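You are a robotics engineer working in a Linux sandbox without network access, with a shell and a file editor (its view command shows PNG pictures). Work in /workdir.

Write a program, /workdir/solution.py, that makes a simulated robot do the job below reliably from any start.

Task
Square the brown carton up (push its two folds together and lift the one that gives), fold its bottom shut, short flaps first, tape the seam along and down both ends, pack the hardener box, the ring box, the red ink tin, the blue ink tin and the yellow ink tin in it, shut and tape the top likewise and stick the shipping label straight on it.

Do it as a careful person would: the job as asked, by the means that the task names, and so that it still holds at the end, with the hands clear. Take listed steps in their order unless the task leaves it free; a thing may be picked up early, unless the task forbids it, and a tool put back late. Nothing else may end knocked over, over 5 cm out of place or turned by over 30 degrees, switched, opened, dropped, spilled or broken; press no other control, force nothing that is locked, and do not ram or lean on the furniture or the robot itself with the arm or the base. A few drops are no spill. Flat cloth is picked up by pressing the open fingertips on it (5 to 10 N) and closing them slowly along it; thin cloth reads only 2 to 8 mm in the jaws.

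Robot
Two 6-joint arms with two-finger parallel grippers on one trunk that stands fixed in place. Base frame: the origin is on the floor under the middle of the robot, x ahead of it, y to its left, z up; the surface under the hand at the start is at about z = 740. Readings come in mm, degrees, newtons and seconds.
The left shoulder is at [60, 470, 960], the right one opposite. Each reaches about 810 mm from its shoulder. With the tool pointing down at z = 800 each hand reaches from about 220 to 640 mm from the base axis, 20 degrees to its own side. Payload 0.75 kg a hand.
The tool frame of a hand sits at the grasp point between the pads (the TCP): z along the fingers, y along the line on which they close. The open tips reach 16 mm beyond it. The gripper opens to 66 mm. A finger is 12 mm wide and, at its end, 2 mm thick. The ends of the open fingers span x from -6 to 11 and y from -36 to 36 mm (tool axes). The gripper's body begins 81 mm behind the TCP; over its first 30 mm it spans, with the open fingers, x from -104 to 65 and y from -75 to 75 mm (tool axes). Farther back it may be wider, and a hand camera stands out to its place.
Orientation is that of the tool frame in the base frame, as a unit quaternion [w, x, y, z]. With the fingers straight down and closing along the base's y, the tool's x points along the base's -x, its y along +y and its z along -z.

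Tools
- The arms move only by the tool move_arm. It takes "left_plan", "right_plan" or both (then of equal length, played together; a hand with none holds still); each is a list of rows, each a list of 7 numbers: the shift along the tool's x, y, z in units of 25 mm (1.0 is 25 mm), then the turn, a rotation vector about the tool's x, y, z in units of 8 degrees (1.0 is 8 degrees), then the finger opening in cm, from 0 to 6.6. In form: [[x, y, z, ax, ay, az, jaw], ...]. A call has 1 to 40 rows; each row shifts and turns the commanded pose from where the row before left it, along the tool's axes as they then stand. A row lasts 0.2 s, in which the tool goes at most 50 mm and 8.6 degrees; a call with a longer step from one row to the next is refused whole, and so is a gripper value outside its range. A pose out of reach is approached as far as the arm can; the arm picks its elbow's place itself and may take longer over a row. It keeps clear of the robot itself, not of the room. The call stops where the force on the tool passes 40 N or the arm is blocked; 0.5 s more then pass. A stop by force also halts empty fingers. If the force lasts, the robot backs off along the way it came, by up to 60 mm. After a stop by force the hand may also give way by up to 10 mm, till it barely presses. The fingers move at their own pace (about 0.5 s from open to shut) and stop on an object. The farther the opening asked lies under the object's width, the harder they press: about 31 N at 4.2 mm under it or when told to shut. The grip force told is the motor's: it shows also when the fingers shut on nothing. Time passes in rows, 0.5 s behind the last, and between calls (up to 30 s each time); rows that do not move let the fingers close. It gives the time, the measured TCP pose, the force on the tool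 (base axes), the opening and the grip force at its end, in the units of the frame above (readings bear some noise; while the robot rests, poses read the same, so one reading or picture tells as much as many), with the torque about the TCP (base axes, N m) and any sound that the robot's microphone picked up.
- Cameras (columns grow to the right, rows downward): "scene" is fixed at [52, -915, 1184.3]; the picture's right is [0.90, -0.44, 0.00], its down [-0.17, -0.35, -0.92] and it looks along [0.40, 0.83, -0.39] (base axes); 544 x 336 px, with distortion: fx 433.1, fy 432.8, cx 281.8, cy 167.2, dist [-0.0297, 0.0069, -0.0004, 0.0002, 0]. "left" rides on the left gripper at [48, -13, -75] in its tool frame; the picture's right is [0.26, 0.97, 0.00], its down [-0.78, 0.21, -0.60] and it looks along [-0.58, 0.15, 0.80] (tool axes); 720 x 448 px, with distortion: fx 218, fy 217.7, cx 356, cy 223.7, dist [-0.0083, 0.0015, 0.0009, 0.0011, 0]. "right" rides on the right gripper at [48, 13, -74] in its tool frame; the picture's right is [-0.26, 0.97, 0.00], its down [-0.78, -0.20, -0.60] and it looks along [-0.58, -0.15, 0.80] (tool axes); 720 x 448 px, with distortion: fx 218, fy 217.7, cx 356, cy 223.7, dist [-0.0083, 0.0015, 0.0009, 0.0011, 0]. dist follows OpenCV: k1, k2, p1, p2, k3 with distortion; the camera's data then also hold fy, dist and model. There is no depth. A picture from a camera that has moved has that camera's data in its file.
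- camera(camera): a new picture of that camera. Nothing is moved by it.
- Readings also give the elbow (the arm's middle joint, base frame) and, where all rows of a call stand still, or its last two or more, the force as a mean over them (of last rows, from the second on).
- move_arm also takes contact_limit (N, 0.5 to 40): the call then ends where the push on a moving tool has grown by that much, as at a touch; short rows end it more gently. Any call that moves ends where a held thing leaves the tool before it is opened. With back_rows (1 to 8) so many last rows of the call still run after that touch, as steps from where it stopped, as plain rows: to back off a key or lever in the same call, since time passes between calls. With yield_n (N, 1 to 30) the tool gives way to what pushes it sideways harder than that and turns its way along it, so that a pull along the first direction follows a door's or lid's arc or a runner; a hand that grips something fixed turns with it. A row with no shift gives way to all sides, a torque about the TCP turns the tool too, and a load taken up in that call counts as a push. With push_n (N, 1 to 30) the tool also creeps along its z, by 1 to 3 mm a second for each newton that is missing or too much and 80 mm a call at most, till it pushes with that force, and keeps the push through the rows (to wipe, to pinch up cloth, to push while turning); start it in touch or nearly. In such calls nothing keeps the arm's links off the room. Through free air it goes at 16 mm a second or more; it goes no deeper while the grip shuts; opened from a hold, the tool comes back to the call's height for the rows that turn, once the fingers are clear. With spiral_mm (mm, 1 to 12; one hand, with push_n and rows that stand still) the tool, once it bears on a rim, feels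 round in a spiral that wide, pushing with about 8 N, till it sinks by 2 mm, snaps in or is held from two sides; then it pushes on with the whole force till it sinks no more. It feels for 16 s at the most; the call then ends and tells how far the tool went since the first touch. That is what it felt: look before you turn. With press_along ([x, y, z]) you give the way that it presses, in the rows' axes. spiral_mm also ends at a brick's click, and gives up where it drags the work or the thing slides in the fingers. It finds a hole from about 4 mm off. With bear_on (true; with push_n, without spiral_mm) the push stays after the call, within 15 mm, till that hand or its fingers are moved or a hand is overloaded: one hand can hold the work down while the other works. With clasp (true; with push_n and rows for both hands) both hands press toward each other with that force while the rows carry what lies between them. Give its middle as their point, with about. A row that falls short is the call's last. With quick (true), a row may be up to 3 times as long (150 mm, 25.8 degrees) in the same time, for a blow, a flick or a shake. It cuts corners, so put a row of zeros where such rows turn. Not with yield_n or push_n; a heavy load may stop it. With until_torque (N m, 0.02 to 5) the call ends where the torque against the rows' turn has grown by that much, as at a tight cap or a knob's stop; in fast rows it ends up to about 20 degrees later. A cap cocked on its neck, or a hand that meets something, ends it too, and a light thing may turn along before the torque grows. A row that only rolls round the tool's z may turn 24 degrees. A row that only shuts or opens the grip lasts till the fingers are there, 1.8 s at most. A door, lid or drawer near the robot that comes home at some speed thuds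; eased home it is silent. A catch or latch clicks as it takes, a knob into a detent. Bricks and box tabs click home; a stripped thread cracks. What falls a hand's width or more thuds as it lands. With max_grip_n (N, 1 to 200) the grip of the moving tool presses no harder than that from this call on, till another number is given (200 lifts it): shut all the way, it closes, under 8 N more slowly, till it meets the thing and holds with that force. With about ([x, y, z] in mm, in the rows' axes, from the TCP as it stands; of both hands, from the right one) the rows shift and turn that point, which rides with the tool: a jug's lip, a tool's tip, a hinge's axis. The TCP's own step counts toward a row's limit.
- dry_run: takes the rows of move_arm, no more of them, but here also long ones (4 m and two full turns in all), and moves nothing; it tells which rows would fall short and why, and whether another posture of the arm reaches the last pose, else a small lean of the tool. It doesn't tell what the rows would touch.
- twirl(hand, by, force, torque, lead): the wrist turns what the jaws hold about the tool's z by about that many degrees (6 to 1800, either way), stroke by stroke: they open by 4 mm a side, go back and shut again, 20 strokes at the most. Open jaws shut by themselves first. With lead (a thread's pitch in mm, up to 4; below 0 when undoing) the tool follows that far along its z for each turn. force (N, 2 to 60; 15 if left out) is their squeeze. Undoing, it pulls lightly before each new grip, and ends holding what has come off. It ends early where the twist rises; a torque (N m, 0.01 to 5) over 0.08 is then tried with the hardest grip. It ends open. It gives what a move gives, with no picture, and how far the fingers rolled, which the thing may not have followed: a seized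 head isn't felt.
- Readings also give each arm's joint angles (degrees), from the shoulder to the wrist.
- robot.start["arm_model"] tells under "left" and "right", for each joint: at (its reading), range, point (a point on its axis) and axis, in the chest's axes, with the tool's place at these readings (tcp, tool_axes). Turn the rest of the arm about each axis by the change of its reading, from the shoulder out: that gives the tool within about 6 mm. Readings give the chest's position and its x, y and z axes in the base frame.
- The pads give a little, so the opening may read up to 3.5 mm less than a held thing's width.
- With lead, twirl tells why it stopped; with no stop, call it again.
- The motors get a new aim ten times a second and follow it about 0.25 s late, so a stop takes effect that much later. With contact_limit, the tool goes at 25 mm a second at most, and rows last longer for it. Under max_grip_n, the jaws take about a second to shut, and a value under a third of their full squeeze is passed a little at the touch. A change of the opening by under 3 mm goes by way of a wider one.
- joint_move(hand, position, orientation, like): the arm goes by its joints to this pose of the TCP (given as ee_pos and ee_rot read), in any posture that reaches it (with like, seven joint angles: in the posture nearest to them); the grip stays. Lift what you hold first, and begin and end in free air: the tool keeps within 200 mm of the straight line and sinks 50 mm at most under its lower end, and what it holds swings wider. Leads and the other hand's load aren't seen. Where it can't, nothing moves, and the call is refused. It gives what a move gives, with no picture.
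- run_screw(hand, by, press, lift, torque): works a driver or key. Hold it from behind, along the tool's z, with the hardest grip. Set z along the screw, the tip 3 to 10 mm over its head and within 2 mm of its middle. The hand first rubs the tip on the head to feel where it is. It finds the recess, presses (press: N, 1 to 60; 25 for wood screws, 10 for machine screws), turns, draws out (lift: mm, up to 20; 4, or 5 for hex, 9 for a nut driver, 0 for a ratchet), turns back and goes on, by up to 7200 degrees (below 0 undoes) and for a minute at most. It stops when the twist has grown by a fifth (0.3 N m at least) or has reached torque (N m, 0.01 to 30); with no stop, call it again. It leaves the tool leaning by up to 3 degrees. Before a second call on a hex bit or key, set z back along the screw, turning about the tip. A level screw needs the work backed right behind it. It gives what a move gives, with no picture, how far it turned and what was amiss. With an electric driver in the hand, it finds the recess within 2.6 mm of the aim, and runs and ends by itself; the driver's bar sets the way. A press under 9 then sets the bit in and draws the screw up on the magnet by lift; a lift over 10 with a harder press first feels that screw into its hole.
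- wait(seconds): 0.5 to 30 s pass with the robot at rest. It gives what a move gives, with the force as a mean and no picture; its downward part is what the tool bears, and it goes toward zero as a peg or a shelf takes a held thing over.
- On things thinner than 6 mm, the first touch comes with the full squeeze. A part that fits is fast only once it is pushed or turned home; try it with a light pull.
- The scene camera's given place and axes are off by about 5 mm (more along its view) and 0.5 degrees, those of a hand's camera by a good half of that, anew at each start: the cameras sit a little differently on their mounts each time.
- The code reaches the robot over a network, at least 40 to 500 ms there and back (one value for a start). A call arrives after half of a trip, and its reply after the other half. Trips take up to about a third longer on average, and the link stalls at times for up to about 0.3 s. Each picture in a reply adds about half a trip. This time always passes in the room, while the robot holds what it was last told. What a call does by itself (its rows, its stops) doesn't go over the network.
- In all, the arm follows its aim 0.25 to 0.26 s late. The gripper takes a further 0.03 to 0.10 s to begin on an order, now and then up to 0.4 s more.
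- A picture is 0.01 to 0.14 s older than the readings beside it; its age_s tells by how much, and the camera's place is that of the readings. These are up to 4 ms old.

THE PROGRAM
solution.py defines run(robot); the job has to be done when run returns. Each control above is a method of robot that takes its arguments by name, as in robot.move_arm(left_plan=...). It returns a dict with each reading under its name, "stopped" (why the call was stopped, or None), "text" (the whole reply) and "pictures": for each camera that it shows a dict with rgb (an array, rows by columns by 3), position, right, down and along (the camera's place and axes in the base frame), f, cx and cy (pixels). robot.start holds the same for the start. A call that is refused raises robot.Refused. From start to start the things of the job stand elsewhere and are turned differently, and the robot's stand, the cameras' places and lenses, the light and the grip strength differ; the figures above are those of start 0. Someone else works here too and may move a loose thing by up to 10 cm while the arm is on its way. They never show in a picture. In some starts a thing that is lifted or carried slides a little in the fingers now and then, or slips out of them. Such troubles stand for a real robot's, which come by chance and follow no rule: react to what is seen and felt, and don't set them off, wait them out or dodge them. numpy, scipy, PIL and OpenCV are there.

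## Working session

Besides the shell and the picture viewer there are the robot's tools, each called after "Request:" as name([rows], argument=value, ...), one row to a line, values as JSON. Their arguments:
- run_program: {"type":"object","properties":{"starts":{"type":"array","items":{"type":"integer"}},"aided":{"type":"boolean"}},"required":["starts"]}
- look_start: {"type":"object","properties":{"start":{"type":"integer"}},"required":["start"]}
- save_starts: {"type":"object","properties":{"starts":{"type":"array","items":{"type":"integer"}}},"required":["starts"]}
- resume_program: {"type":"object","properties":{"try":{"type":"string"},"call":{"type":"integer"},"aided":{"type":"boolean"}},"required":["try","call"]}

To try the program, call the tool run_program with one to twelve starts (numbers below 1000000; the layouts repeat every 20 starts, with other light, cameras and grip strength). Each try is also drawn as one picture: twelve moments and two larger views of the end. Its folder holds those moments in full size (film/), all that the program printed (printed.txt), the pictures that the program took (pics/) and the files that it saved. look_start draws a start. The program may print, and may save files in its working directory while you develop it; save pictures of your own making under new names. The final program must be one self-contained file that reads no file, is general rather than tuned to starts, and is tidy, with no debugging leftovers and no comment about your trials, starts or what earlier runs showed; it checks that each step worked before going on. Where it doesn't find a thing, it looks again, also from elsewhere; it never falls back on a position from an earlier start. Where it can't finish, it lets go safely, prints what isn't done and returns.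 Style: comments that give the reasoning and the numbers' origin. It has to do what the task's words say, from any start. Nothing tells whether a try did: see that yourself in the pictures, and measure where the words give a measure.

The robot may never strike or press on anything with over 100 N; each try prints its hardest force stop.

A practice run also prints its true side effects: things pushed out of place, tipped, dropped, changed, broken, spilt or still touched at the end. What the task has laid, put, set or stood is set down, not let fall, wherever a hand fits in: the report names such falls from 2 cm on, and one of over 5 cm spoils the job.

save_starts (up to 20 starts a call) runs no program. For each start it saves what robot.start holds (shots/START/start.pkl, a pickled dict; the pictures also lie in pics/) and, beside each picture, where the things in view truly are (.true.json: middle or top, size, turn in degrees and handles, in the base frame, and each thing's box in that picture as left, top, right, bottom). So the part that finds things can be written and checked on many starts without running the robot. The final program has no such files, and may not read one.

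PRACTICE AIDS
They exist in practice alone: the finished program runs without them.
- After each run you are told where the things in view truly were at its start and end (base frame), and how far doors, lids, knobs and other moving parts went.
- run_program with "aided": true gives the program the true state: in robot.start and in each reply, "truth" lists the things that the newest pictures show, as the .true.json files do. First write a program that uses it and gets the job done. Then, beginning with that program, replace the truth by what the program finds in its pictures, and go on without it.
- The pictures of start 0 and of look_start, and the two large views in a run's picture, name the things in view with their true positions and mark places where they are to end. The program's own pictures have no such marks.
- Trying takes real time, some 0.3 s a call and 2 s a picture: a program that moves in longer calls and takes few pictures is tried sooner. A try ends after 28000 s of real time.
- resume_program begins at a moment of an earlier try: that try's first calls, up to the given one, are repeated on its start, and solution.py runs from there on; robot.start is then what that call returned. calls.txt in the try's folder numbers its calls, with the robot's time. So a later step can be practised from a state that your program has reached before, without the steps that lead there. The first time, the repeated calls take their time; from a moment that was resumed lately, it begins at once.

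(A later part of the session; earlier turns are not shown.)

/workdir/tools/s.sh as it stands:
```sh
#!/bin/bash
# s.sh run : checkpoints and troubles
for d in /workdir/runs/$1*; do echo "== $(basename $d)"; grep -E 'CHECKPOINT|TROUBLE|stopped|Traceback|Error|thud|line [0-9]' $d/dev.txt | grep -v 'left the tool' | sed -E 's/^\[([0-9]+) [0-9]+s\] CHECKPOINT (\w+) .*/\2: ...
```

Request:
run_program(starts=[78,80,81,82,83,84,85,86,87,91,92,93])

```text
start 78: the program ran to its end; ended at 1099 s after 647 calls; force stops 0; side effects: none; picture: runs/097_start78/film.png
truly, at the start (base frame, mm): brown carton middle [304.0, -153.0, 742.0], turned -92.0 degrees; hardener box middle [335.0, 230.0, 756.0], turned 79.0 degrees; brown carton inside top [260.0, -151.0, 823.0], turned -92.0 degrees; ring box middle [304.0, 92.0, 752.0], turned -8.0 degrees; ink tin middle [260.0, 15.0, 760.0], turned 6.0 degrees; ink tin middle [219.0, 92.0, 760.0], turned 3.0 degrees; ink tin middle [246.0, 203.0, 760.0], turned -6.0 degrees; shipping label middle [490.0, 101.0, 815.0], turned -114.0 degrees; brown carton left top flap middle [393.0, -127.0, 748.0], turned to 0.0 degrees (shut 90.0, open 0.0); brown carton front top flap middle [395.0, -157.0, 742.0], turned to 0.0 degrees (shut 90.0, open 0.0); brown carton left wall middle [305.0, -123.0, 748.0], turned to 2.0 degrees (shut 90.0, open 0.0); brown carton back top flap middle [389.0, -317.0, 751.0], turned to 0.0 degrees (shut 90.0, open 0.0); brown carton back wall middle [298.0, -313.0, 751.0], turned to 178.0 degrees (shut 90.0, open 0.0); brown carton right top flap middle [384.0, -347.0, 745.0], turned to -0.0 degrees (shut 90.0, open 0.0); brown carton left bottom flap middle [218.0, -120.0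, 748.0], turned to 0.0 degrees (shut 90.0, open 0.0); brown carton right wall middle [296.0, -343.0, 745.0], turned to 2.0 degrees (shut 90.0, open 0.0)
truly, at the end (base frame, mm): brown carton middle [334.0, -165.0, 792.0], turned 152.0 degrees; shipping label middle [390.0, -55.0, 845.0], turned -119.0 degrees; brown carton front top flap middle [353.0, -130.0, 843.0], turned to 90.4 degrees (shut 90.0, open 0.0); brown carton left top flap middle [435.0, -127.0, 835.0], turned to 95.7 degrees (shut 90.0, open 0.0); brown carton right top flap middle [310.0, -59.0, 835.0], turned to 95.4 degrees (shut 90.0, open 0.0); brown carton back top flap middle [391.0, -57.0, 843.0], turned to 90.6 degrees (shut 90.0, open 0.0); brown carton left wall middle [471.0, -146.0, 792.0], turned to 89.5 degrees (shut 90.0, open 0.0); brown carton right wall middle [274.0, -40.0, 792.0], turned to 89.5 degrees (shut 90.0, open 0.0); brown carton back wall middle [411.0, -21.0, 792.0], turned to 90.5 degrees (shut 90.0, open 0.0); label feeder middle [513.0, 90.0, 777.0], turned -114.0 degrees; brown carton front bottom flap middle [353.0, -130.0, 742.0], turned to 90.0 degrees (shut 90.0, open 0.0); carton leaflet middle [709.0, -246.0, 873.0], turned -89.0 degrees
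truly, parts that move: brown carton left top flap turns from 90 (shut) to 0 (open) degrees: 0 at the start, 0 to 162.1 on the way, 95.7 at the end; brown carton front top flap turns from 90 (shut) to 0 (open) degrees: 0 at the start, -57.4 to 90.6 on the way, 90.4 at the end; brown carton left wall turns from 90 (shut) to 0 (open) degrees: 2 at the start, 2 to 135 on the way, 89.5 at the end; brown carton back top flap turns from 90 (shut) to 0 (open) degrees: 0 at the start, -53.3 to 90.7 on the way, 90.6 at the end; brown carton back wall turns from 90 (shut) to 0 (open) degrees: 178 at the start, 45 to 178 on the way, 90.5 at the end; brown carton right top flap turns from 90 (shut) to 0 (open) degrees: -0 at the start, -0 to 161.6 on the way, 95.4 at the end; brown carton left bottom flap turns from 90 (shut) to 0 (open) degrees: 0 at the start, 0 to 163.8 on the way, 89.8 at the end; brown carton right wall turns from 90 (shut) to 0 (open) degrees: 2 at the start, 2 to 135 on the way, 89.5 at the end
Trouble: an arm was stopped on its way (stopped in row 23 (right hand): the held thing left the tool; the commanded pose is now the measured one).
done

start 80: the program ran to its end; ended at 1569 s after 912 calls; force stops 0; side effects: none; picture: runs/097_start80/film.png
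truly, at the start (base frame, mm): brown carton middle [351.0, -196.0, 742.0], turned -81.0 degrees; hardener box middle [546.0, 180.0, 756.0], turned 146.0 degrees; brown carton inside top [307.0, -203.0, 823.0], turned -81.0 degrees; ring box middle [474.0, -13.0, 752.0], turned -91.0 degrees; ink tin middle [317.0, -1.0, 760.0], turned 49.0 degrees; ink tin middle [433.0, 123.0, 760.0], turned 107.0 degrees; ink tin middle [365.0, 266.0, 760.0], turned -114.0 degrees; shipping label middle [560.0, 13.0, 815.0], turned -89.0 degrees; brown carton left wall middle [347.0, -166.0, 748.0], turned to 2.0 degrees (shut 90.0, open 0.0); brown carton left bottom flap middle [260.0, -180.0, 748.0], turned to 0.0 degrees (shut 90.0, open 0.0); brown carton left top flap middle [433.0, -153.0, 748.0], turned to 0.0 degrees (shut 90.0, open 0.0); brown carton front bottom flap middle [261.0, -210.0, 742.0], turned to 0.0 degrees (shut 90.0, open 0.0); brown carton front top flap middle [442.0, -182.0, 742.0], turned to 0.0 degrees (shut 90.0, open 0.0); label feeder middle [586.0, 14.0, 777.0], turned -89.0 degrees; brown carton back wall middle [376.0, -354.0, 751.0], turned to 178.0 degrees (shut 90.0, open 0.0); brown carton back bottom flap middle [286.0, -368.0, 751.0], turned to 0.0 degrees (shut 90.0, open 0.0)
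truly, at the end (base frame, mm): brown carton middle [334.0, -179.0, 792.0], turned 151.0 degrees; shipping label middle [391.0, -68.0, 845.0], turned -120.0 degrees; brown carton front top flap middle [354.0, -144.0, 843.0], turned to 90.2 degrees (shut 90.0, open 0.0); brown carton left top flap middle [435.0, -143.0, 839.0], turned to 90.0 degrees (shut 90.0, open 0.0); brown carton right top flap middle [311.0, -72.0, 838.0], turned to 92.0 degrees (shut 90.0, open 0.0); brown carton back top flap middle [392.0, -70.0, 843.0], turned to 90.3 degrees (shut 90.0, open 0.0); brown carton right wall middle [275.0, -52.0, 792.0], turned to 88.8 degrees (shut 90.0, open 0.0); brown carton left wall middle [471.0, -162.0, 792.0], turned to 88.8 degrees (shut 90.0, open 0.0); brown carton back wall middle [412.0, -35.0, 792.0], turned to 91.2 degrees (shut 90.0, open 0.0); label feeder middle [586.0, 14.0, 777.0], turned -89.0 degrees
truly, parts that move: brown carton left wall turns from 90 (shut) to 0 (open) degrees: 2 at the start, 2 to 113.7 on the way, 88.8 at the end; brown carton left bottom flap turns from 90 (shut) to 0 (open) degrees: 0 at the start, 0 to 163.7 on the way, 89.7 at the end; brown carton left top flap turns from 90 (shut) to 0 (open) degrees: 0 at the start, 0 to 146.2 on the way, 90 at the end; brown carton front bottom flap turns from 90 (shut) to 0 (open) degrees: 0 at the start, -1.5 to 90.6 on the way, 90 at the end; brown carton front top flap turns from 90 (shut) to 0 (open) degrees: 0 at the start, -54.3 to 90.4 on the way, 90.2 at the end; brown carton back wall turns from 90 (shut) to 0 (open) degrees: 178 at the start, 45 to 178 on the way, 91.2 at the end; brown carton back bottom flap turns from 90 (shut) to 0 (open) degrees: 0 at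 the start, -1.5 to 90.5 on the way, 90 at the end; brown carton back top flap turns from 90 (shut) to 0 (open) degrees: 0 at the start, -55 to 90.4 on the way, 90.3 at the end
Trouble: an arm was stopped on its way (stopped in row 29 (right hand): the held thing left the tool; the commanded pose is now the measured one).
Trouble: the tape gun slipped out of the hand.
done

start 81: the program ran to its end; ended at 1116 s after 569 calls; force stops 2, the hardest at 49 N; side effects: sp carton is still touched; sp ink yellow was dropped, not set down; ink tin was let fall 6 cm into its place; picture: runs/097_start81/film.png
truly, at the start (base frame, mm): brown carton middle [470.0, -99.0, 742.0], turned -68.0 degrees; hardener box middle [440.0, 151.0, 756.0], turned 86.0 degrees; brown carton inside top [429.0, -115.0, 823.0], turned -68.0 degrees; ring box middle [560.0, 288.0, 752.0], turned -149.0 degrees; ink tin middle [316.0, 87.0, 760.0], turned 7.0 degrees; ink tin middle [337.0, 169.0, 760.0], turned -21.0 degrees; ink tin middle [353.0, 308.0, 760.0], turned 129.0 degrees; shipping label middle [599.0, 119.0, 815.0], turned -73.0 degrees; brown carton left bottom flap middle [378.0, -103.0, 748.0], turned to 0.0 degrees (shut 90.0, open 0.0); brown carton front bottom flap middle [385.0, -132.0, 742.0], turned to 0.0 degrees (shut 90.0, open 0.0); label feeder middle [624.0, 127.0, 777.0], turned -73.0 degrees; brown carton left wall middle [459.0, -71.0, 748.0], turned to 2.0 degrees (shut 90.0, open 0.0); brown carton left top flap middle [540.0, -38.0, 748.0], turned to 0.0 degrees (shut 90.0, open 0.0); brown carton back bottom flap middle [444.0, -281.0, 751.0], turned to 0.0 degrees (shut 90.0, open 0.0); brown carton front top flap middle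 [555.0, -65.0, 742.0], turned to 0.0 degrees (shut 90.0, open 0.0); brown carton back wall middle [529.0, -247.0, 751.0], turned to 178.0 degrees (shut 90.0, open 0.0)
truly, at the end (base frame, mm): brown carton middle [254.0, -227.0, 792.0], turned 136.0 degrees; hardener box middle [298.0, -182.0, 801.0], turned 51.0 degrees; shipping label middle [599.0, 119.0, 815.0], turned -73.0 degrees; brown carton front top flap middle [274.0, -207.0, 872.0], turned to 44.4 degrees (shut 90.0, open 0.0); brown carton left top flap middle [361.0, -218.0, 833.0], turned to 98.4 degrees (shut 90.0, open 0.0); brown carton right top flap middle [259.0, -118.0, 841.0], turned to 87.4 degrees (shut 90.0, open 0.0); brown carton back top flap middle [346.0, -129.0, 872.0], turned to 45.0 degrees (shut 90.0, open 0.0); brown carton left wall middle [391.0, -246.0, 793.0], turned to 89.2 degrees (shut 90.0, open 0.0); brown carton right wall middle [230.0, -90.0, 793.0], turned to 89.2 degrees (shut 90.0, open 0.0); red tape gun middle [480.0, -454.0, 769.0], turned 14.0 degrees; brown carton back wall middle [367.0, -109.0, 793.0], turned to 90.8 degrees (shut 90.0, open 0.0); brown carton right bottom flap middle [260.0, -118.0, 746.0], turned to 89.7 degrees (shut 90.0, open 0.0)
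truly, parts that move: brown carton left bottom flap turns from 90 (shut) to 0 (open) degrees: 0 at the start, 0 to 165.6 on the way, 89.7 at the end; brown carton front bottom flap turns from 90 (shut) to 0 (open) degrees: 0 at the start, -1.5 to 90.7 on the way, 90 at the end; brown carton left wall turns from 90 (shut) to 0 (open) degrees: 2 at the start, 2 to 135 on the way, 89.2 at the end; brown carton left top flap turns from 90 (shut) to 0 (open) degrees: 0 at the start, 0 to 161.9 on the way, 98.4 at the end; brown carton back bottom flap turns from 90 (shut) to 0 (open) degrees: 0 at the start, -1.5 to 90.8 on the way, 90 at the end; brown carton front top flap turns from 90 (shut) to 0 (open) degrees: 0 at the start, -54.4 to 86.8 on the way, 44.4 at the end; brown carton back wall turns from 90 (shut) to 0 (open) degrees: 178 at the start, 45 to 178 on the way, 90.8 at the end; brown carton right bottom flap turns from 90 (shut) to 0 (open) degrees: -0 at the start, -0 to 164.4 on the way, 89.7 at the end
Trouble: there is no room to move the carton.
Trouble: there is no room to move the carton.
Trouble: there is no room to move the carton.
Trouble: there is no room to move the carton.
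Trouble: there is no room to move the carton.
Trouble: there is no room to move the carton.
NOT DONE taped2

start 82: the program ran to its end; ended at 992 s after 626 calls; force stops 0; side effects: none; picture: runs/097_start82/film.png
truly, at the start (base frame, mm): brown carton middle [348.0, -116.0, 742.0], turned -93.0 degrees; hardener box middle [376.0, 311.0, 756.0], turned 22.0 degrees; brown carton inside top [304.0, -114.0, 823.0], turned -93.0 degrees; ring box middle [407.0, 53.0, 752.0], turned -162.0 degrees; ink tin middle [279.0, 57.0, 760.0], turned -16.0 degrees; ink tin middle [354.0, 161.0, 760.0], turned 30.0 degrees; ink tin middle [432.0, 135.0, 760.0], turned 3.0 degrees; shipping label middle [522.0, 93.0, 815.0], turned -105.0 degrees; brown carton left wall middle [350.0, -86.0, 748.0], turned to 2.0 degrees (shut 90.0, open 0.0); brown carton left bottom flap middle [262.0, -82.0, 748.0], turned to 0.0 degrees (shut 90.0, open 0.0); brown carton front bottom flap middle [257.0, -112.0, 742.0], turned to 0.0 degrees (shut 90.0, open 0.0); brown carton left top flap middle [437.0, -90.0, 748.0], turned to 0.0 degrees (shut 90.0, open 0.0); brown carton front top flap middle [440.0, -120.0, 742.0], turned to 0.0 degrees (shut 90.0, open 0.0); brown carton back wall middle [341.0, -276.0, 751.0], turned to 178.0 degrees (shut 90.0, open 0.0); brown carton back bottom flap middle [250.0, -272.0, 751.0], turned to 0.0 degrees (shut 90.0, open 0.0); brown carton back top flap middle [432.0, -280.0, 751.0], turned to 0.0 degrees (shut 90.0, open 0.0)
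truly, at the end (base frame, mm): brown carton middle [328.0, -141.0, 792.0], turned 154.0 degrees; shipping label middle [380.0, -33.0, 845.0], turned -116.0 degrees; brown carton front top flap middle [346.0, -104.0, 843.0], turned to 90.2 degrees (shut 90.0, open 0.0); brown carton left top flap middle [431.0, -98.0, 839.0], turned to 90.0 degrees (shut 90.0, open 0.0); brown carton back top flap middle [387.0, -33.0, 843.0], turned to 90.3 degrees (shut 90.0, open 0.0); brown carton right top flap middle [302.0, -39.0, 835.0], turned to 95.6 degrees (shut 90.0, open 0.0); brown carton left wall middle [467.0, -117.0, 792.0], turned to 92.0 degrees (shut 90.0, open 0.0); brown carton right wall middle [266.0, -20.0, 792.0], turned to 92.0 degrees (shut 90.0, open 0.0); brown carton back wall middle [405.0, 4.0, 792.0], turned to 88.0 degrees (shut 90.0, open 0.0); label feeder middle [547.0, 87.0, 777.0], turned -105.0 degrees
truly, parts that move: brown carton left wall turns from 90 (shut) to 0 (open) degrees: 2 at the start, 2 to 135 on the way, 92 at the end; brown carton left bottom flap turns from 90 (shut) to 0 (open) degrees: 0 at the start, 0 to 163.9 on the way, 89.7 at the end; brown carton front bottom flap turns from 90 (shut) to 0 (open) degrees: 0 at the start, -1.5 to 90.5 on the way, 90 at the end; brown carton left top flap turns from 90 (shut) to 0 (open) degrees: 0 at the start, 0 to 146.3 on the way, 90 at the end; brown carton front top flap turns from 90 (shut) to 0 (open) degrees: 0 at the start, -54.9 to 90.4 on the way, 90.2 at the end; brown carton back wall turns from 90 (shut) to 0 (open) degrees: 178 at the start, 45 to 178 on the way, 88 at the end; brown carton back bottom flap turns from 90 (shut) to 0 (open) degrees: 0 at the start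, -1.3 to 90.4 on the way, 90 at the end; brown carton back top flap turns from 90 (shut) to 0 (open) degrees: 0 at the start, -55 to 90.4 on the way, 90.3 at the end
done

start 83: the program ran to its end; ended at 1066 s after 635 calls; force stops 0; side effects: none; picture: runs/097_start83/film.png
truly, at the start (base frame, mm): brown carton middle [388.0, -225.0, 742.0], turned -77.0 degrees; hardener box middle [424.0, 220.0, 756.0], turned 122.0 degrees; brown carton inside top [344.0, -235.0, 823.0], turned -77.0 degrees; ring box middle [447.0, -31.0, 752.0], turned -15.0 degrees; ink tin middle [331.0, -44.0, 760.0], turned -61.0 degrees; ink tin middle [311.0, 73.0, 760.0], turned -17.0 degrees; ink tin middle [397.0, 89.0, 760.0], turned -13.0 degrees; shipping label middle [556.0, 157.0, 815.0], turned -74.0 degrees; brown carton left wall middle [381.0, -196.0, 748.0], turned to 2.0 degrees (shut 90.0, open 0.0); brown carton left bottom flap middle [295.0, -216.0, 748.0], turned to 0.0 degrees (shut 90.0, open 0.0); brown carton front bottom flap middle [299.0, -246.0, 742.0], turned to 0.0 degrees (shut 90.0, open 0.0); brown carton left top flap middle [466.0, -176.0, 748.0], turned to 0.0 degrees (shut 90.0, open 0.0); brown carton front top flap middle [476.0, -204.0, 742.0], turned to 0.0 degrees (shut 90.0, open 0.0); brown carton back wall middle [424.0, -381.0, 751.0], turned to 178.0 degrees (shut 90.0, open 0.0); brown carton back bottom flap middle [336.0, -402.0, 751.0], turned to 0.0 degrees (shut 90.0, open 0.0); brown carton back top flap middle [513.0, -360.0, 751.0], turned to 0.0 degrees (shut 90.0, open 0.0)
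truly, at the end (base frame, mm): brown carton middle [331.0, -161.0, 792.0], turned 150.0 degrees; shipping label middle [392.0, -55.0, 845.0], turned -120.0 degrees; brown carton front top flap middle [351.0, -126.0, 843.0], turned to 90.5 degrees (shut 90.0, open 0.0); brown carton left top flap middle [434.0, -127.0, 837.0], turned to 92.8 degrees (shut 90.0, open 0.0); brown carton back top flap middle [393.0, -55.0, 843.0], turned to 90.5 degrees (shut 90.0, open 0.0); brown carton right top flap middle [310.0, -55.0, 834.0], turned to 97.1 degrees (shut 90.0, open 0.0); brown carton left wall middle [469.0, -147.0, 792.0], turned to 90.0 degrees (shut 90.0, open 0.0); brown carton right wall middle [276.0, -34.0, 792.0], turned to 90.0 degrees (shut 90.0, open 0.0); brown carton back wall middle [414.0, -20.0, 792.0], turned to 90.0 degrees (shut 90.0, open 0.0); carton leaflet middle [703.0, -211.0, 873.0], turned -96.0 degrees; label feeder middle [581.0, 164.0, 777.0], turned -74.0 degrees
truly, parts that move: brown carton left wall turns from 90 (shut) to 0 (open) degrees: 2 at the start, 2 to 135 on the way, 90 at the end; brown carton left bottom flap turns from 90 (shut) to 0 (open) degrees: 0 at the start, 0 to 162.9 on the way, 89.8 at the end; brown carton front bottom flap turns from 90 (shut) to 0 (open) degrees: 0 at the start, -1.5 to 90.5 on the way, 90 at the end; brown carton left top flap turns from 90 (shut) to 0 (open) degrees: 0 at the start, 0 to 146.1 on the way, 92.8 at the end; brown carton front top flap turns from 90 (shut) to 0 (open) degrees: 0 at the start, -52.7 to 90.7 on the way, 90.5 at the end; brown carton back wall turns from 90 (shut) to 0 (open) degrees: 178 at the start, 45 to 178 on the way, 90 at the end; brown carton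 back bottom flap turns from 90 (shut) to 0 (open) degrees: 0 at the start, -1.5 to 90.6 on the way, 90 at the end; brown carton back top flap turns from 90 (shut) to 0 (open) degrees: 0 at the start, -56.2 to 90.7 on the way, 90.5 at the end
done

start 84: the program ran to its end; ended at 1253 s after 621 calls; force stops 0; side effects: none; picture: runs/097_start84/film.png
truly, at the start (base frame, mm): brown carton middle [380.0, -120.0, 742.0], turned -90.0 degrees; hardener box middle [410.0, 270.0, 756.0], turned -79.0 degrees; brown carton inside top [335.0, -120.0, 823.0], turned -90.0 degrees; ring box middle [417.0, 52.0, 752.0], turned -160.0 degrees; ink tin middle [311.0, 64.0, 760.0], turned -128.0 degrees; ink tin middle [278.0, 140.0, 760.0], turned -2.0 degrees; ink tin middle [495.0, 233.0, 760.0], turned 157.0 degrees; shipping label middle [520.0, 110.0, 815.0], turned -90.0 degrees; brown carton left bottom flap middle [293.0, -90.0, 748.0], turned to 0.0 degrees (shut 90.0, open 0.0); brown carton front bottom flap middle [289.0, -120.0, 742.0], turned to 0.0 degrees (shut 90.0, open 0.0); brown carton left wall middle [380.0, -90.0, 748.0], turned to 2.0 degrees (shut 90.0, open 0.0); label feeder middle [546.0, 110.0, 777.0], turned -90.0 degrees; brown carton back bottom flap middle [289.0, -280.0, 751.0], turned to 0.0 degrees (shut 90.0, open 0.0); brown carton back wall middle [380.0, -280.0, 751.0], turned to 178.0 degrees (shut 90.0, open 0.0); brown carton left top flap middle [467.0, -90.0, 748.0], turned to 0.0 degrees (shut 90.0, open 0.0); brown carton front top flap middle [471.0, -120.0, 742.0], turned to 0.0 degrees (shut 90.0, open 0.0)
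truly, at the end (base frame, mm): brown carton middle [332.0, -160.0, 792.0], turned 152.0 degrees; shipping label middle [386.0, -54.0, 845.0], turned -118.0 degrees; brown carton front top flap middle [351.0, -124.0, 843.0], turned to 90.4 degrees (shut 90.0, open 0.0); brown carton left top flap middle [433.0, -121.0, 838.0], turned to 91.3 degrees (shut 90.0, open 0.0); brown carton right top flap middle [307.0, -54.0, 836.0], turned to 94.5 degrees (shut 90.0, open 0.0); brown carton back top flap middle [390.0, -51.0, 843.0], turned to 90.4 degrees (shut 90.0, open 0.0); brown carton left wall middle [469.0, -140.0, 792.0], turned to 90.3 degrees (shut 90.0, open 0.0); brown carton right wall middle [272.0, -35.0, 792.0], turned to 90.3 degrees (shut 90.0, open 0.0); brown carton back wall middle [409.0, -15.0, 792.0], turned to 89.7 degrees (shut 90.0, open 0.0); label feeder middle [546.0, 110.0, 777.0], turned -90.0 degrees
truly, parts that move: brown carton left bottom flap turns from 90 (shut) to 0 (open) degrees: 0 at the start, 0 to 167.3 on the way, 89.8 at the end; brown carton front bottom flap turns from 90 (shut) to 0 (open) degrees: 0 at the start, 0 to 90.7 on the way, 90 at the end; brown carton left wall turns from 90 (shut) to 0 (open) degrees: 2 at the start, 2 to 135 on the way, 90.3 at the end; brown carton back bottom flap turns from 90 (shut) to 0 (open) degrees: 0 at the start, 0 to 90.8 on the way, 90 at the end; brown carton back wall turns from 90 (shut) to 0 (open) degrees: 178 at the start, 45 to 178 on the way, 89.7 at the end; brown carton left top flap turns from 90 (shut) to 0 (open) degrees: 0 at the start, 0 to 146.2 on the way, 91.3 at the end; brown carton front top flap turns from 90 (shut) to 0 (open) degrees: 0 at the start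, -54.7 to 90.6 on the way, 90.4 at the end; brown carton back top flap turns from 90 (shut) to 0 (open) degrees: 0 at the start, -53.8 to 90.6 on the way, 90.4 at the end
done

start 85: the program ran to its end; ended at 1029 s after 635 calls; force stops 0; side effects: none; picture: runs/097_start85/film.png
truly, at the start (base frame, mm): brown carton middle [418.0, -175.0, 742.0], turned -86.0 degrees; hardener box middle [475.0, 177.0, 756.0], turned 3.0 degrees; brown carton inside top [374.0, -178.0, 823.0], turned -86.0 degrees; ring box middle [422.0, 48.0, 752.0], turned 141.0 degrees; ink tin middle [396.0, 284.0, 760.0], turned 80.0 degrees; ink tin middle [320.0, 50.0, 760.0], turned -17.0 degrees; ink tin middle [317.0, 174.0, 760.0], turned 1.0 degrees; shipping label middle [601.0, 44.0, 815.0], turned -56.0 degrees; brown carton left bottom flap middle [329.0, -151.0, 748.0], turned to 0.0 degrees (shut 90.0, open 0.0); brown carton front bottom flap middle [327.0, -181.0, 742.0], turned to 0.0 degrees (shut 90.0, open 0.0); brown carton left wall middle [416.0, -145.0, 748.0], turned to 2.0 degrees (shut 90.0, open 0.0); brown carton left top flap middle [503.0, -139.0, 748.0], turned to 0.0 degrees (shut 90.0, open 0.0); brown carton front top flap middle [509.0, -169.0, 742.0], turned to 0.0 degrees (shut 90.0, open 0.0); brown carton back bottom flap middle [338.0, -341.0, 751.0], turned to 0.0 degrees (shut 90.0, open 0.0); brown carton back wall middle [429.0, -334.0, 751.0], turned to 178.0 degrees (shut 90.0, open 0.0); brown carton right bottom flap middle [344.0, -371.0, 745.0], turned to -0.0 degrees (shut 90.0, open 0.0)
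truly, at the end (base frame, mm): brown carton middle [328.0, -163.0, 792.0], turned 151.0 degrees; shipping label middle [384.0, -56.0, 845.0], turned -119.0 degrees; brown carton front top flap middle [348.0, -127.0, 843.0], turned to 90.4 degrees (shut 90.0, open 0.0); brown carton left top flap middle [430.0, -126.0, 838.0], turned to 91.8 degrees (shut 90.0, open 0.0); brown carton right top flap middle [305.0, -56.0, 836.0], turned to 94.7 degrees (shut 90.0, open 0.0); brown carton back top flap middle [387.0, -55.0, 843.0], turned to 90.4 degrees (shut 90.0, open 0.0); brown carton right wall middle [270.0, -36.0, 792.0], turned to 89.6 degrees (shut 90.0, open 0.0); brown carton left wall middle [465.0, -146.0, 792.0], turned to 89.6 degrees (shut 90.0, open 0.0); brown carton back wall middle [407.0, -20.0, 792.0], turned to 90.4 degrees (shut 90.0, open 0.0)
truly, parts that move: brown carton left bottom flap turns from 90 (shut) to 0 (open) degrees: 0 at the start, 0 to 166.6 on the way, 89.8 at the end; brown carton front bottom flap turns from 90 (shut) to 0 (open) degrees: 0 at the start, -1.5 to 90.7 on the way, 90 at the end; brown carton left wall turns from 90 (shut) to 0 (open) degrees: 2 at the start, 2 to 113.6 on the way, 89.6 at the end; brown carton left top flap turns from 90 (shut) to 0 (open) degrees: 0 at the start, 0 to 146.2 on the way, 91.8 at the end; brown carton front top flap turns from 90 (shut) to 0 (open) degrees: 0 at the start, -55.1 to 90.5 on the way, 90.4 at the end; brown carton back bottom flap turns from 90 (shut) to 0 (open) degrees: 0 at the start, -1.5 to 90.7 on the way, 90 at the end; brown carton back wall turns from 90 (shut) to 0 (open) degrees: 178 at the start, 45 to 178 on the way, 90.4 at the end; brown carton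 right bottom flap turns from 90 (shut) to 0 (open) degrees: -0 at the start, -0 to 165.3 on the way, 89.8 at the end
done

start 86: the program ran to its end; ended at 1146 s after 694 calls; force stops 0; side effects: none; picture: runs/097_start86/film.png
truly, at the start (base frame, mm): brown carton middle [382.0, -168.0, 742.0], turned -93.0 degrees; hardener box middle [512.0, 222.0, 756.0], turned -172.0 degrees; brown carton inside top [337.0, -166.0, 823.0], turned -93.0 degrees; ring box middle [400.0, 57.0, 752.0], turned 172.0 degrees; ink tin middle [279.0, 18.0, 760.0], turned 4.0 degrees; ink tin middle [373.0, 180.0, 760.0], turned 121.0 degrees; ink tin middle [268.0, 118.0, 760.0], turned -4.0 degrees; shipping label middle [555.0, 70.0, 815.0], turned -83.0 degrees; brown carton left bottom flap middle [296.0, -134.0, 748.0], turned to 0.0 degrees (shut 90.0, open 0.0); brown carton left wall middle [383.0, -138.0, 748.0], turned to 2.0 degrees (shut 90.0, open 0.0); brown carton front bottom flap middle [291.0, -164.0, 742.0], turned to 0.0 degrees (shut 90.0, open 0.0); brown carton left top flap middle [471.0, -142.0, 748.0], turned to 0.0 degrees (shut 90.0, open 0.0); brown carton front top flap middle [473.0, -172.0, 742.0], turned to 0.0 degrees (shut 90.0, open 0.0); brown carton back bottom flap middle [283.0, -323.0, 751.0], turned to 0.0 degrees (shut 90.0, open 0.0); brown carton back wall middle [374.0, -328.0, 751.0], turned to 178.0 degrees (shut 90.0, open 0.0); label feeder middle [581.0, 73.0, 777.0], turned -83.0 degrees
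truly, at the end (base frame, mm): brown carton middle [325.0, -176.0, 792.0], turned 152.0 degrees; shipping label middle [386.0, -71.0, 845.0], turned -118.0 degrees; brown carton front top flap middle [345.0, -140.0, 843.0], turned to 90.3 degrees (shut 90.0, open 0.0); brown carton left top flap middle [428.0, -137.0, 839.0], turned to 90.0 degrees (shut 90.0, open 0.0); brown carton right top flap middle [302.0, -71.0, 837.0], turned to 93.5 degrees (shut 90.0, open 0.0); brown carton back top flap middle [386.0, -69.0, 843.0], turned to 90.3 degrees (shut 90.0, open 0.0); brown carton right wall middle [267.0, -51.0, 792.0], turned to 90.9 degrees (shut 90.0, open 0.0); brown carton back wall middle [405.0, -33.0, 792.0], turned to 89.1 degrees (shut 90.0, open 0.0); brown carton left wall middle [464.0, -157.0, 792.0], turned to 90.9 degrees (shut 90.0, open 0.0); label feeder middle [581.0, 73.0, 777.0], turned -83.0 degrees
truly, parts that move: brown carton left bottom flap turns from 90 (shut) to 0 (open) degrees: 0 at the start, 0 to 172 on the way, 89.7 at the end; brown carton left wall turns from 90 (shut) to 0 (open) degrees: 2 at the start, 2 to 135 on the way, 90.9 at the end; brown carton front bottom flap turns from 90 (shut) to 0 (open) degrees: 0 at the start, -1.2 to 90.5 on the way, 90 at the end; brown carton left top flap turns from 90 (shut) to 0 (open) degrees: 0 at the start, 0 to 146.2 on the way, 90 at the end; brown carton front top flap turns from 90 (shut) to 0 (open) degrees: 0 at the start, -51.6 to 90.5 on the way, 90.3 at the end; brown carton back bottom flap turns from 90 (shut) to 0 (open) degrees: 0 at the start, 0 to 90.6 on the way, 90 at the end; brown carton back wall turns from 90 (shut) to 0 (open) degrees: 178 at the start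, 45 to 178 on the way, 89.1 at the end; brown carton back top flap turns from 90 (shut) to 0 (open) degrees: 0 at the start, -55.9 to 90.4 on the way, 90.3 at the end
Trouble: an arm was stopped on its way (stopped in row 2 (left hand): the held thing left the tool; the commanded pose is now the measured one).
Trouble: an arm was stopped on its way (stopped in row 9 (right hand): the held thing left the tool; the commanded pose is now the measured one).
done

start 87: the program ran to its end; ended at 1512 s after 794 calls; force stops 0; side effects: none; picture: runs/097_start87/film.png
truly, at the start (base frame, mm): hardener box middle [343.0, 114.0, 756.0], turned -18.0 degrees; brown carton inside top [249.0, -225.0, 823.0], turned -62.0 degrees; ring box middle [349.0, 8.0, 752.0], turned 50.0 degrees; ink tin middle [244.0, 2.0, 760.0], turned -32.0 degrees; ink tin middle [232.0, 141.0, 760.0], turned -4.0 degrees; ink tin middle [460.0, 165.0, 760.0], turned 34.0 degrees; shipping label middle [513.0, 24.0, 815.0], turned -104.0 degrees; label feeder middle [538.0, 18.0, 777.0], turned -104.0 degrees; brown carton left top flap middle [352.0, -137.0, 748.0], turned to 0.0 degrees (shut 90.0, open 0.0); brown carton front top flap middle [370.0, -162.0, 742.0], turned to 0.0 degrees (shut 90.0, open 0.0); brown carton left wall middle [275.0, -178.0, 748.0], turned to 2.0 degrees (shut 90.0, open 0.0); brown carton back top flap middle [444.0, -304.0, 751.0], turned to 0.0 degrees (shut 90.0, open 0.0); brown carton back wall middle [363.0, -346.0, 751.0], turned to 178.0 degrees (shut 90.0, open 0.0); brown carton left bottom flap middle [198.0, -218.0, 748.0], turned to 0.0 degrees (shut 90.0, open 0.0); brown carton right top flap middle [455.0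, -332.0, 745.0], turned to -0.0 degrees (shut 90.0, open 0.0); brown carton front bottom flap middle [208.0, -247.0, 742.0], turned to 0.0 degrees (shut 90.0, open 0.0)
truly, at the end (base frame, mm): brown carton middle [326.0, -160.0, 792.0], turned 152.0 degrees; shipping label middle [381.0, -49.0, 845.0], turned -118.0 degrees; brown carton front top flap middle [345.0, -124.0, 843.0], turned to 90.2 degrees (shut 90.0, open 0.0); brown carton left top flap middle [425.0, -122.0, 839.0], turned to 90.4 degrees (shut 90.0, open 0.0); brown carton back top flap middle [381.0, -50.0, 843.0], turned to 90.3 degrees (shut 90.0, open 0.0); brown carton right top flap middle [301.0, -52.0, 835.0], turned to 96.0 degrees (shut 90.0, open 0.0); brown carton left wall middle [462.0, -140.0, 792.0], turned to 88.4 degrees (shut 90.0, open 0.0); brown carton right wall middle [265.0, -34.0, 792.0], turned to 88.4 degrees (shut 90.0, open 0.0); brown carton back wall middle [400.0, -14.0, 792.0], turned to 91.6 degrees (shut 90.0, open 0.0); brown carton front bottom flap middle [345.0, -124.0, 742.0], turned to 90.0 degrees (shut 90.0, open 0.0); label feeder middle [538.0, 18.0, 777.0], turned -104.0 degrees
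truly, parts that move: brown carton left top flap turns from 90 (shut) to 0 (open) degrees: 0 at the start, 0 to 146.3 on the way, 90.4 at the end; brown carton front top flap turns from 90 (shut) to 0 (open) degrees: 0 at the start, -52.8 to 90.4 on the way, 90.2 at the end; brown carton left wall turns from 90 (shut) to 0 (open) degrees: 2 at the start, 2 to 123.1 on the way, 88.4 at the end; brown carton back top flap turns from 90 (shut) to 0 (open) degrees: 0 at the start, -53.6 to 90.5 on the way, 90.3 at the end; brown carton back wall turns from 90 (shut) to 0 (open) degrees: 178 at the start, 45 to 178 on the way, 91.6 at the end; brown carton left bottom flap turns from 90 (shut) to 0 (open) degrees: 0 at the start, 0 to 165.7 on the way, 89.7 at the end; brown carton right top flap turns from 90 (shut) to 0 (open) degrees: -0 at the start, -0 to 162.2 on the way, 96 at the end; brown carton front bottom flap turns from 90 (shut) to 0 (open) degrees: 0 at the start, -1.5 to 90.6 on the way, 90 at the end
done

start 91: the program ran to its end; ended at 1099 s after 684 calls; force stops 0; side effects: none; picture: runs/097_start91/film.png
truly, at the start (base frame, mm): brown carton middle [390.0, -197.0, 742.0], turned -100.0 degrees; hardener box middle [402.0, 226.0, 756.0], turned -50.0 degrees; brown carton inside top [347.0, -190.0, 823.0], turned -100.0 degrees; ring box middle [452.0, -10.0, 752.0], turned 116.0 degrees; ink tin middle [309.0, 8.0, 760.0], turned 4.0 degrees; ink tin middle [329.0, 106.0, 760.0], turned 0.0 degrees; ink tin middle [557.0, 173.0, 760.0], turned 135.0 degrees; shipping label middle [591.0, 19.0, 815.0], turned -95.0 degrees; brown carton left bottom flap middle [309.0, -153.0, 748.0], turned to 0.0 degrees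 (shut 90.0, open 0.0); brown carton front bottom flap middle [300.0, -182.0, 742.0], turned to 0.0 degrees (shut 90.0, open 0.0); brown carton left wall middle [396.0, -167.0, 748.0], turned to 2.0 degrees (shut 90.0, open 0.0); brown carton left top flap middle [482.0, -182.0, 748.0], turned to 0.0 degrees (shut 90.0, open 0.0); brown carton back bottom flap middle [273.0, -339.0, 751.0], turned to 0.0 degrees (shut 90.0, open 0.0); brown carton front top flap middle [480.0, -213.0, 742.0], turned to 0.0 degrees (shut 90.0, open 0.0); brown carton back wall middle [363.0, -355.0, 751.0], turned to 178.0 degrees (shut 90.0, open 0.0); label feeder middle [617.0, 17.0, 777.0], turned -95.0 degrees
truly, at the end (base frame, mm): brown carton middle [335.0, -161.0, 792.0], turned 153.0 degrees; shipping label middle [391.0, -52.0, 845.0], turned -118.0 degrees; brown carton front top flap middle [353.0, -125.0, 843.0], turned to 90.3 degrees (shut 90.0, open 0.0); brown carton left top flap middle [436.0, -121.0, 839.0], turned to 90.4 degrees (shut 90.0, open 0.0); brown carton right top flap middle [309.0, -57.0, 836.0], turned to 93.8 degrees (shut 90.0, open 0.0); brown carton back top flap middle [393.0, -53.0, 843.0], turned to 90.3 degrees (shut 90.0, open 0.0); brown carton left wall middle [472.0, -140.0, 792.0], turned to 90.5 degrees (shut 90.0, open 0.0); brown carton right wall middle [274.0, -38.0, 792.0], turned to 90.5 degrees (shut 90.0, open 0.0); brown carton back wall middle [411.0, -17.0, 792.0], turned to 89.5 degrees (shut 90.0, open 0.0); brown carton front bottom flap middle [353.0, -125.0, 742.0], turned to 90.0 degrees (shut 90.0, open 0.0)
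truly, parts that move: brown carton left bottom flap turns from 90 (shut) to 0 (open) degrees: 0 at the start, 0 to 165.4 on the way, 89.7 at the end; brown carton front bottom flap turns from 90 (shut) to 0 (open) degrees: 0 at the start, -1.5 to 90.4 on the way, 90 at the end; brown carton left wall turns from 90 (shut) to 0 (open) degrees: 2 at the start, 2 to 135 on the way, 90.5 at the end; brown carton left top flap turns from 90 (shut) to 0 (open) degrees: 0 at the start, 0 to 146.1 on the way, 90.4 at the end; brown carton back bottom flap turns from 90 (shut) to 0 (open) degrees: 0 at the start, -1.5 to 90.5 on the way, 90 at the end; brown carton front top flap turns from 90 (shut) to 0 (open) degrees: 0 at the start, -55.5 to 90.5 on the way, 90.3 at the end; brown carton back wall turns from 90 (shut) to 0 (open) degrees: 178 at the start, 45 to 178 on the way, 89.5 at the end; brown carton back top flap turns from 90 (shut) to 0 (open) degrees: 0 at the start, -53.5 to 90.5 on the way, 90.3 at the end
done

start 92: the program ran to its end; ended at 1314 s after 617 calls; force stops 0; side effects: none; picture: runs/097_start92/film.png
truly, at the start (base frame, mm): brown carton middle [480.0, -120.0, 742.0], turned -90.0 degrees; hardener box middle [488.0, 245.0, 756.0], turned 80.0 degrees; brown carton inside top [435.0, -120.0, 823.0], turned -90.0 degrees; ring box middle [475.0, 65.0, 752.0], turned -86.0 degrees; ink tin middle [372.0, 55.0, 760.0], turned -2.0 degrees; ink tin middle [378.0, 140.0, 760.0], turned -2.0 degrees; ink tin middle [370.0, 224.0, 760.0], turned -2.0 degrees; shipping label middle [620.0, 110.0, 815.0], turned -90.0 degrees; brown carton left bottom flap middle [393.0, -90.0, 748.0], turned to 0.0 degrees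 (shut 90.0, open 0.0); brown carton front bottom flap middle [389.0, -120.0, 742.0], turned to 0.0 degrees (shut 90.0, open 0.0); brown carton left wall middle [480.0, -90.0, 748.0], turned to 2.0 degrees (shut 90.0, open 0.0); brown carton back bottom flap middle [389.0, -280.0, 751.0], turned to 0.0 degrees (shut 90.0, open 0.0); brown carton right bottom flap middle [393.0, -310.0, 745.0], turned to -0.0 degrees (shut 90.0, open 0.0); brown carton back wall middle [480.0, -280.0, 751.0], turned to 178.0 degrees (shut 90.0, open 0.0); brown carton left top flap middle [567.0, -90.0, 748.0], turned to 0.0 degrees (shut 90.0, open 0.0); brown carton front top flap middle [571.0, -120.0, 742.0], turned to 0.0 degrees (shut 90.0, open 0.0)
truly, at the end (base frame, mm): brown carton middle [373.0, -132.0, 792.0], turned 157.0 degrees; shipping label middle [421.0, -21.0, 845.0], turned -113.0 degrees; brown carton front top flap middle [389.0, -95.0, 843.0], turned to 90.3 degrees (shut 90.0, open 0.0); brown carton left top flap middle [472.0, -84.0, 839.0], turned to 90.5 degrees (shut 90.0, open 0.0); brown carton right top flap middle [340.0, -31.0, 835.0], turned to 95.9 degrees (shut 90.0, open 0.0); brown carton back top flap middle [424.0, -20.0, 843.0], turned to 90.3 degrees (shut 90.0, open 0.0); brown carton left wall middle [509.0, -101.0, 792.0], turned to 91.1 degrees (shut 90.0, open 0.0); brown carton right wall middle [303.0, -14.0, 792.0], turned to 91.1 degrees (shut 90.0, open 0.0); brown carton back wall middle [440.0, 17.0, 792.0], turned to 88.9 degrees (shut 90.0, open 0.0)
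truly, parts that move: brown carton left bottom flap turns from 90 (shut) to 0 (open) degrees: 0 at the start, 0 to 166.9 on the way, 89.7 at the end; brown carton front bottom flap turns from 90 (shut) to 0 (open) degrees: 0 at the start, -1.5 to 90.6 on the way, 90 at the end; brown carton left wall turns from 90 (shut) to 0 (open) degrees: 2 at the start, 2 to 135 on the way, 91.1 at the end; brown carton back bottom flap turns from 90 (shut) to 0 (open) degrees: 0 at the start, -1.5 to 90.7 on the way, 90 at the end; brown carton right bottom flap turns from 90 (shut) to 0 (open) degrees: -0 at the start, -0 to 163.2 on the way, 89.7 at the end; brown carton back wall turns from 90 (shut) to 0 (open) degrees: 178 at the start, 45 to 178 on the way, 88.9 at the end; brown carton left top flap turns from 90 (shut) to 0 (open) degrees: 0 at the start, 0 to 146.2 on the way, 90.5 at the end; brown carton front top flap turns from 90 (shut) to 0 (open) degrees: 0 at the start, -55.7 to 90.5 on the way, 90.3 at the end
done

start 93: the program ran to its end; ended at 1165 s after 663 calls; force stops 0; side effects: none; picture: runs/097_start93/film.png
truly, at the start (base frame, mm): brown carton middle [385.0, -213.0, 742.0], turned -72.0 degrees; hardener box middle [375.0, 151.0, 756.0], turned -86.0 degrees; brown carton inside top [343.0, -227.0, 823.0], turned -72.0 degrees; ring box middle [403.0, 7.0, 752.0], turned 100.0 degrees; ink tin middle [302.0, 32.0, 760.0], turned 6.0 degrees; ink tin middle [480.0, 153.0, 760.0], turned -160.0 degrees; ink tin middle [288.0, 199.0, 760.0], turned 2.0 degrees; shipping label middle [525.0, 30.0, 815.0], turned -108.0 degrees; label feeder middle [550.0, 22.0, 777.0], turned -108.0 degrees; brown carton left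 bottom flap middle [293.0, -212.0, 748.0], turned to 0.0 degrees (shut 90.0, open 0.0); brown carton left wall middle [376.0, -184.0, 748.0], turned to 2.0 degrees (shut 90.0, open 0.0); brown carton front bottom flap middle [299.0, -241.0, 742.0], turned to 0.0 degrees (shut 90.0, open 0.0); brown carton left top flap middle [459.0, -157.0, 748.0], turned to 0.0 degrees (shut 90.0, open 0.0); brown carton front top flap middle [472.0, -184.0, 742.0], turned to 0.0 degrees (shut 90.0, open 0.0); brown carton back bottom flap middle [348.0, -393.0, 751.0], turned to 0.0 degrees (shut 90.0, open 0.0); brown carton back wall middle [435.0, -365.0, 751.0], turned to 178.0 degrees (shut 90.0, open 0.0)
truly, at the end (base frame, mm): brown carton middle [336.0, -156.0, 792.0], turned 154.0 degrees; shipping label middle [387.0, -42.0, 845.0], turned -116.0 degrees; brown carton front top flap middle [354.0, -119.0, 843.0], turned to 90.4 degrees (shut 90.0, open 0.0); brown carton left top flap middle [436.0, -114.0, 838.0], turned to 92.2 degrees (shut 90.0, open 0.0); brown carton back top flap middle [390.0, -45.0, 843.0], turned to 90.4 degrees (shut 90.0, open 0.0); brown carton right top flap middle [308.0, -50.0, 835.0], turned to 95.4 degrees (shut 90.0, open 0.0); brown carton left wall middle [472.0, -132.0, 792.0], turned to 89.9 degrees (shut 90.0, open 0.0); brown carton right wall middle [272.0, -32.0, 792.0], turned to 89.9 degrees (shut 90.0, open 0.0); brown carton back wall middle [408.0, -9.0, 792.0], turned to 90.1 degrees (shut 90.0, open 0.0); brown carton front bottom flap middle [354.0, -119.0, 742.0], turned to 90.0 degrees (shut 90.0, open 0.0); label feeder middle [550.0, 21.0, 777.0], turned -107.0 degrees
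truly, parts that move: brown carton left bottom flap turns from 90 (shut) to 0 (open) degrees: 0 at the start, 0 to 168 on the way, 89.8 at the end; brown carton left wall turns from 90 (shut) to 0 (open) degrees: 2 at the start, 2 to 135 on the way, 89.9 at the end; brown carton front bottom flap turns from 90 (shut) to 0 (open) degrees: 0 at the start, -1.4 to 90.7 on the way, 90 at the end; brown carton left top flap turns from 90 (shut) to 0 (open) degrees: 0 at the start, 0 to 146.2 on the way, 92.2 at the end; brown carton front top flap turns from 90 (shut) to 0 (open) degrees: 0 at the start, -55.2 to 90.6 on the way, 90.4 at the end; brown carton back bottom flap turns from 90 (shut) to 0 (open) degrees: 0 at the start, -1.5 to 90.8 on the way, 90 at the end; brown carton back wall turns from 90 (shut) to 0 (open) degrees: 178 at the start, 45 to 178 on the way, 90.1 at the end; brown carton back top flap turns from 90 (shut) to 0 (open) degrees: 0 at the start, -52.8 to 90.6 on the way, 90.4 at the end
done
```

```bash
cd /workdir; tools/s.sh 097 | cut -c1-900 | grep -A1 -E "start(80|81|87|92|84)"
```

```text
== 097_start80
survey:25 clear:105 square:140 stood:184 short:201 long:228 [293 502s] heard thud [457 790s] TROUBLE line  done tape_end take_gun grasp_gun sight_gun Slipped: the tape gun slipped out of the hand taped:544 upright:590 flared:614 packed:738 short2:756 long2:783 taped2:869 label:901 pressed:912 tidy:912 
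== 097_start81
survey:25 clear:79 square:115 stood:140 short:158 long:187 taped:267 upright:294 flared:317 [412 792s] stopped: stopped in row 5 (left hand): the force on the tool passed its limit at 49 N (the readings are from after the stop); the commanded pose is now the measured one [413 796s] stopped: stopped in row 14 (left hand): the force on the tool passed its limit at 41 N (the readings are from after the stop); the commanded pose is now the measured one packed:443 short2:497 [516 986s] stopped: stopped in row 2 (left hand): the arm was blocked (hand on something outside); the commanded pose is now the measured one [517 988s] stopped: stopped in row 5 (left hand): the arm was blocked (hand on something outside); the commanded pose is now the measured one [518 990s] stopped: stopped in row 7 (left hand): the arm was blocked (hand on something outside); the commanded pose is now the measured one
--
== 097_start84
survey:25 clear:80 square:114 stood:158 short:176 long:202 taped:279 upright:304 flared:328 packed:451 short2:469 long2:496 taped2:574 label:608 pressed:621 tidy:621 
--
== 097_start87
survey:25 clear:123 square:155 stood:243 short:261 long:288 taped:367 upright:393 flared:416 packed:540 short2:558 long2:583 taped2:743 label:779 pressed:794 tidy:794 
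--
== 097_start92
survey:25 clear:91 square:124 stood:149 short:167 long:194 taped:269 upright:291 flared:316 packed:440 short2:458 long2:486 taped2:567 label:603 pressed:617 tidy:617 
```

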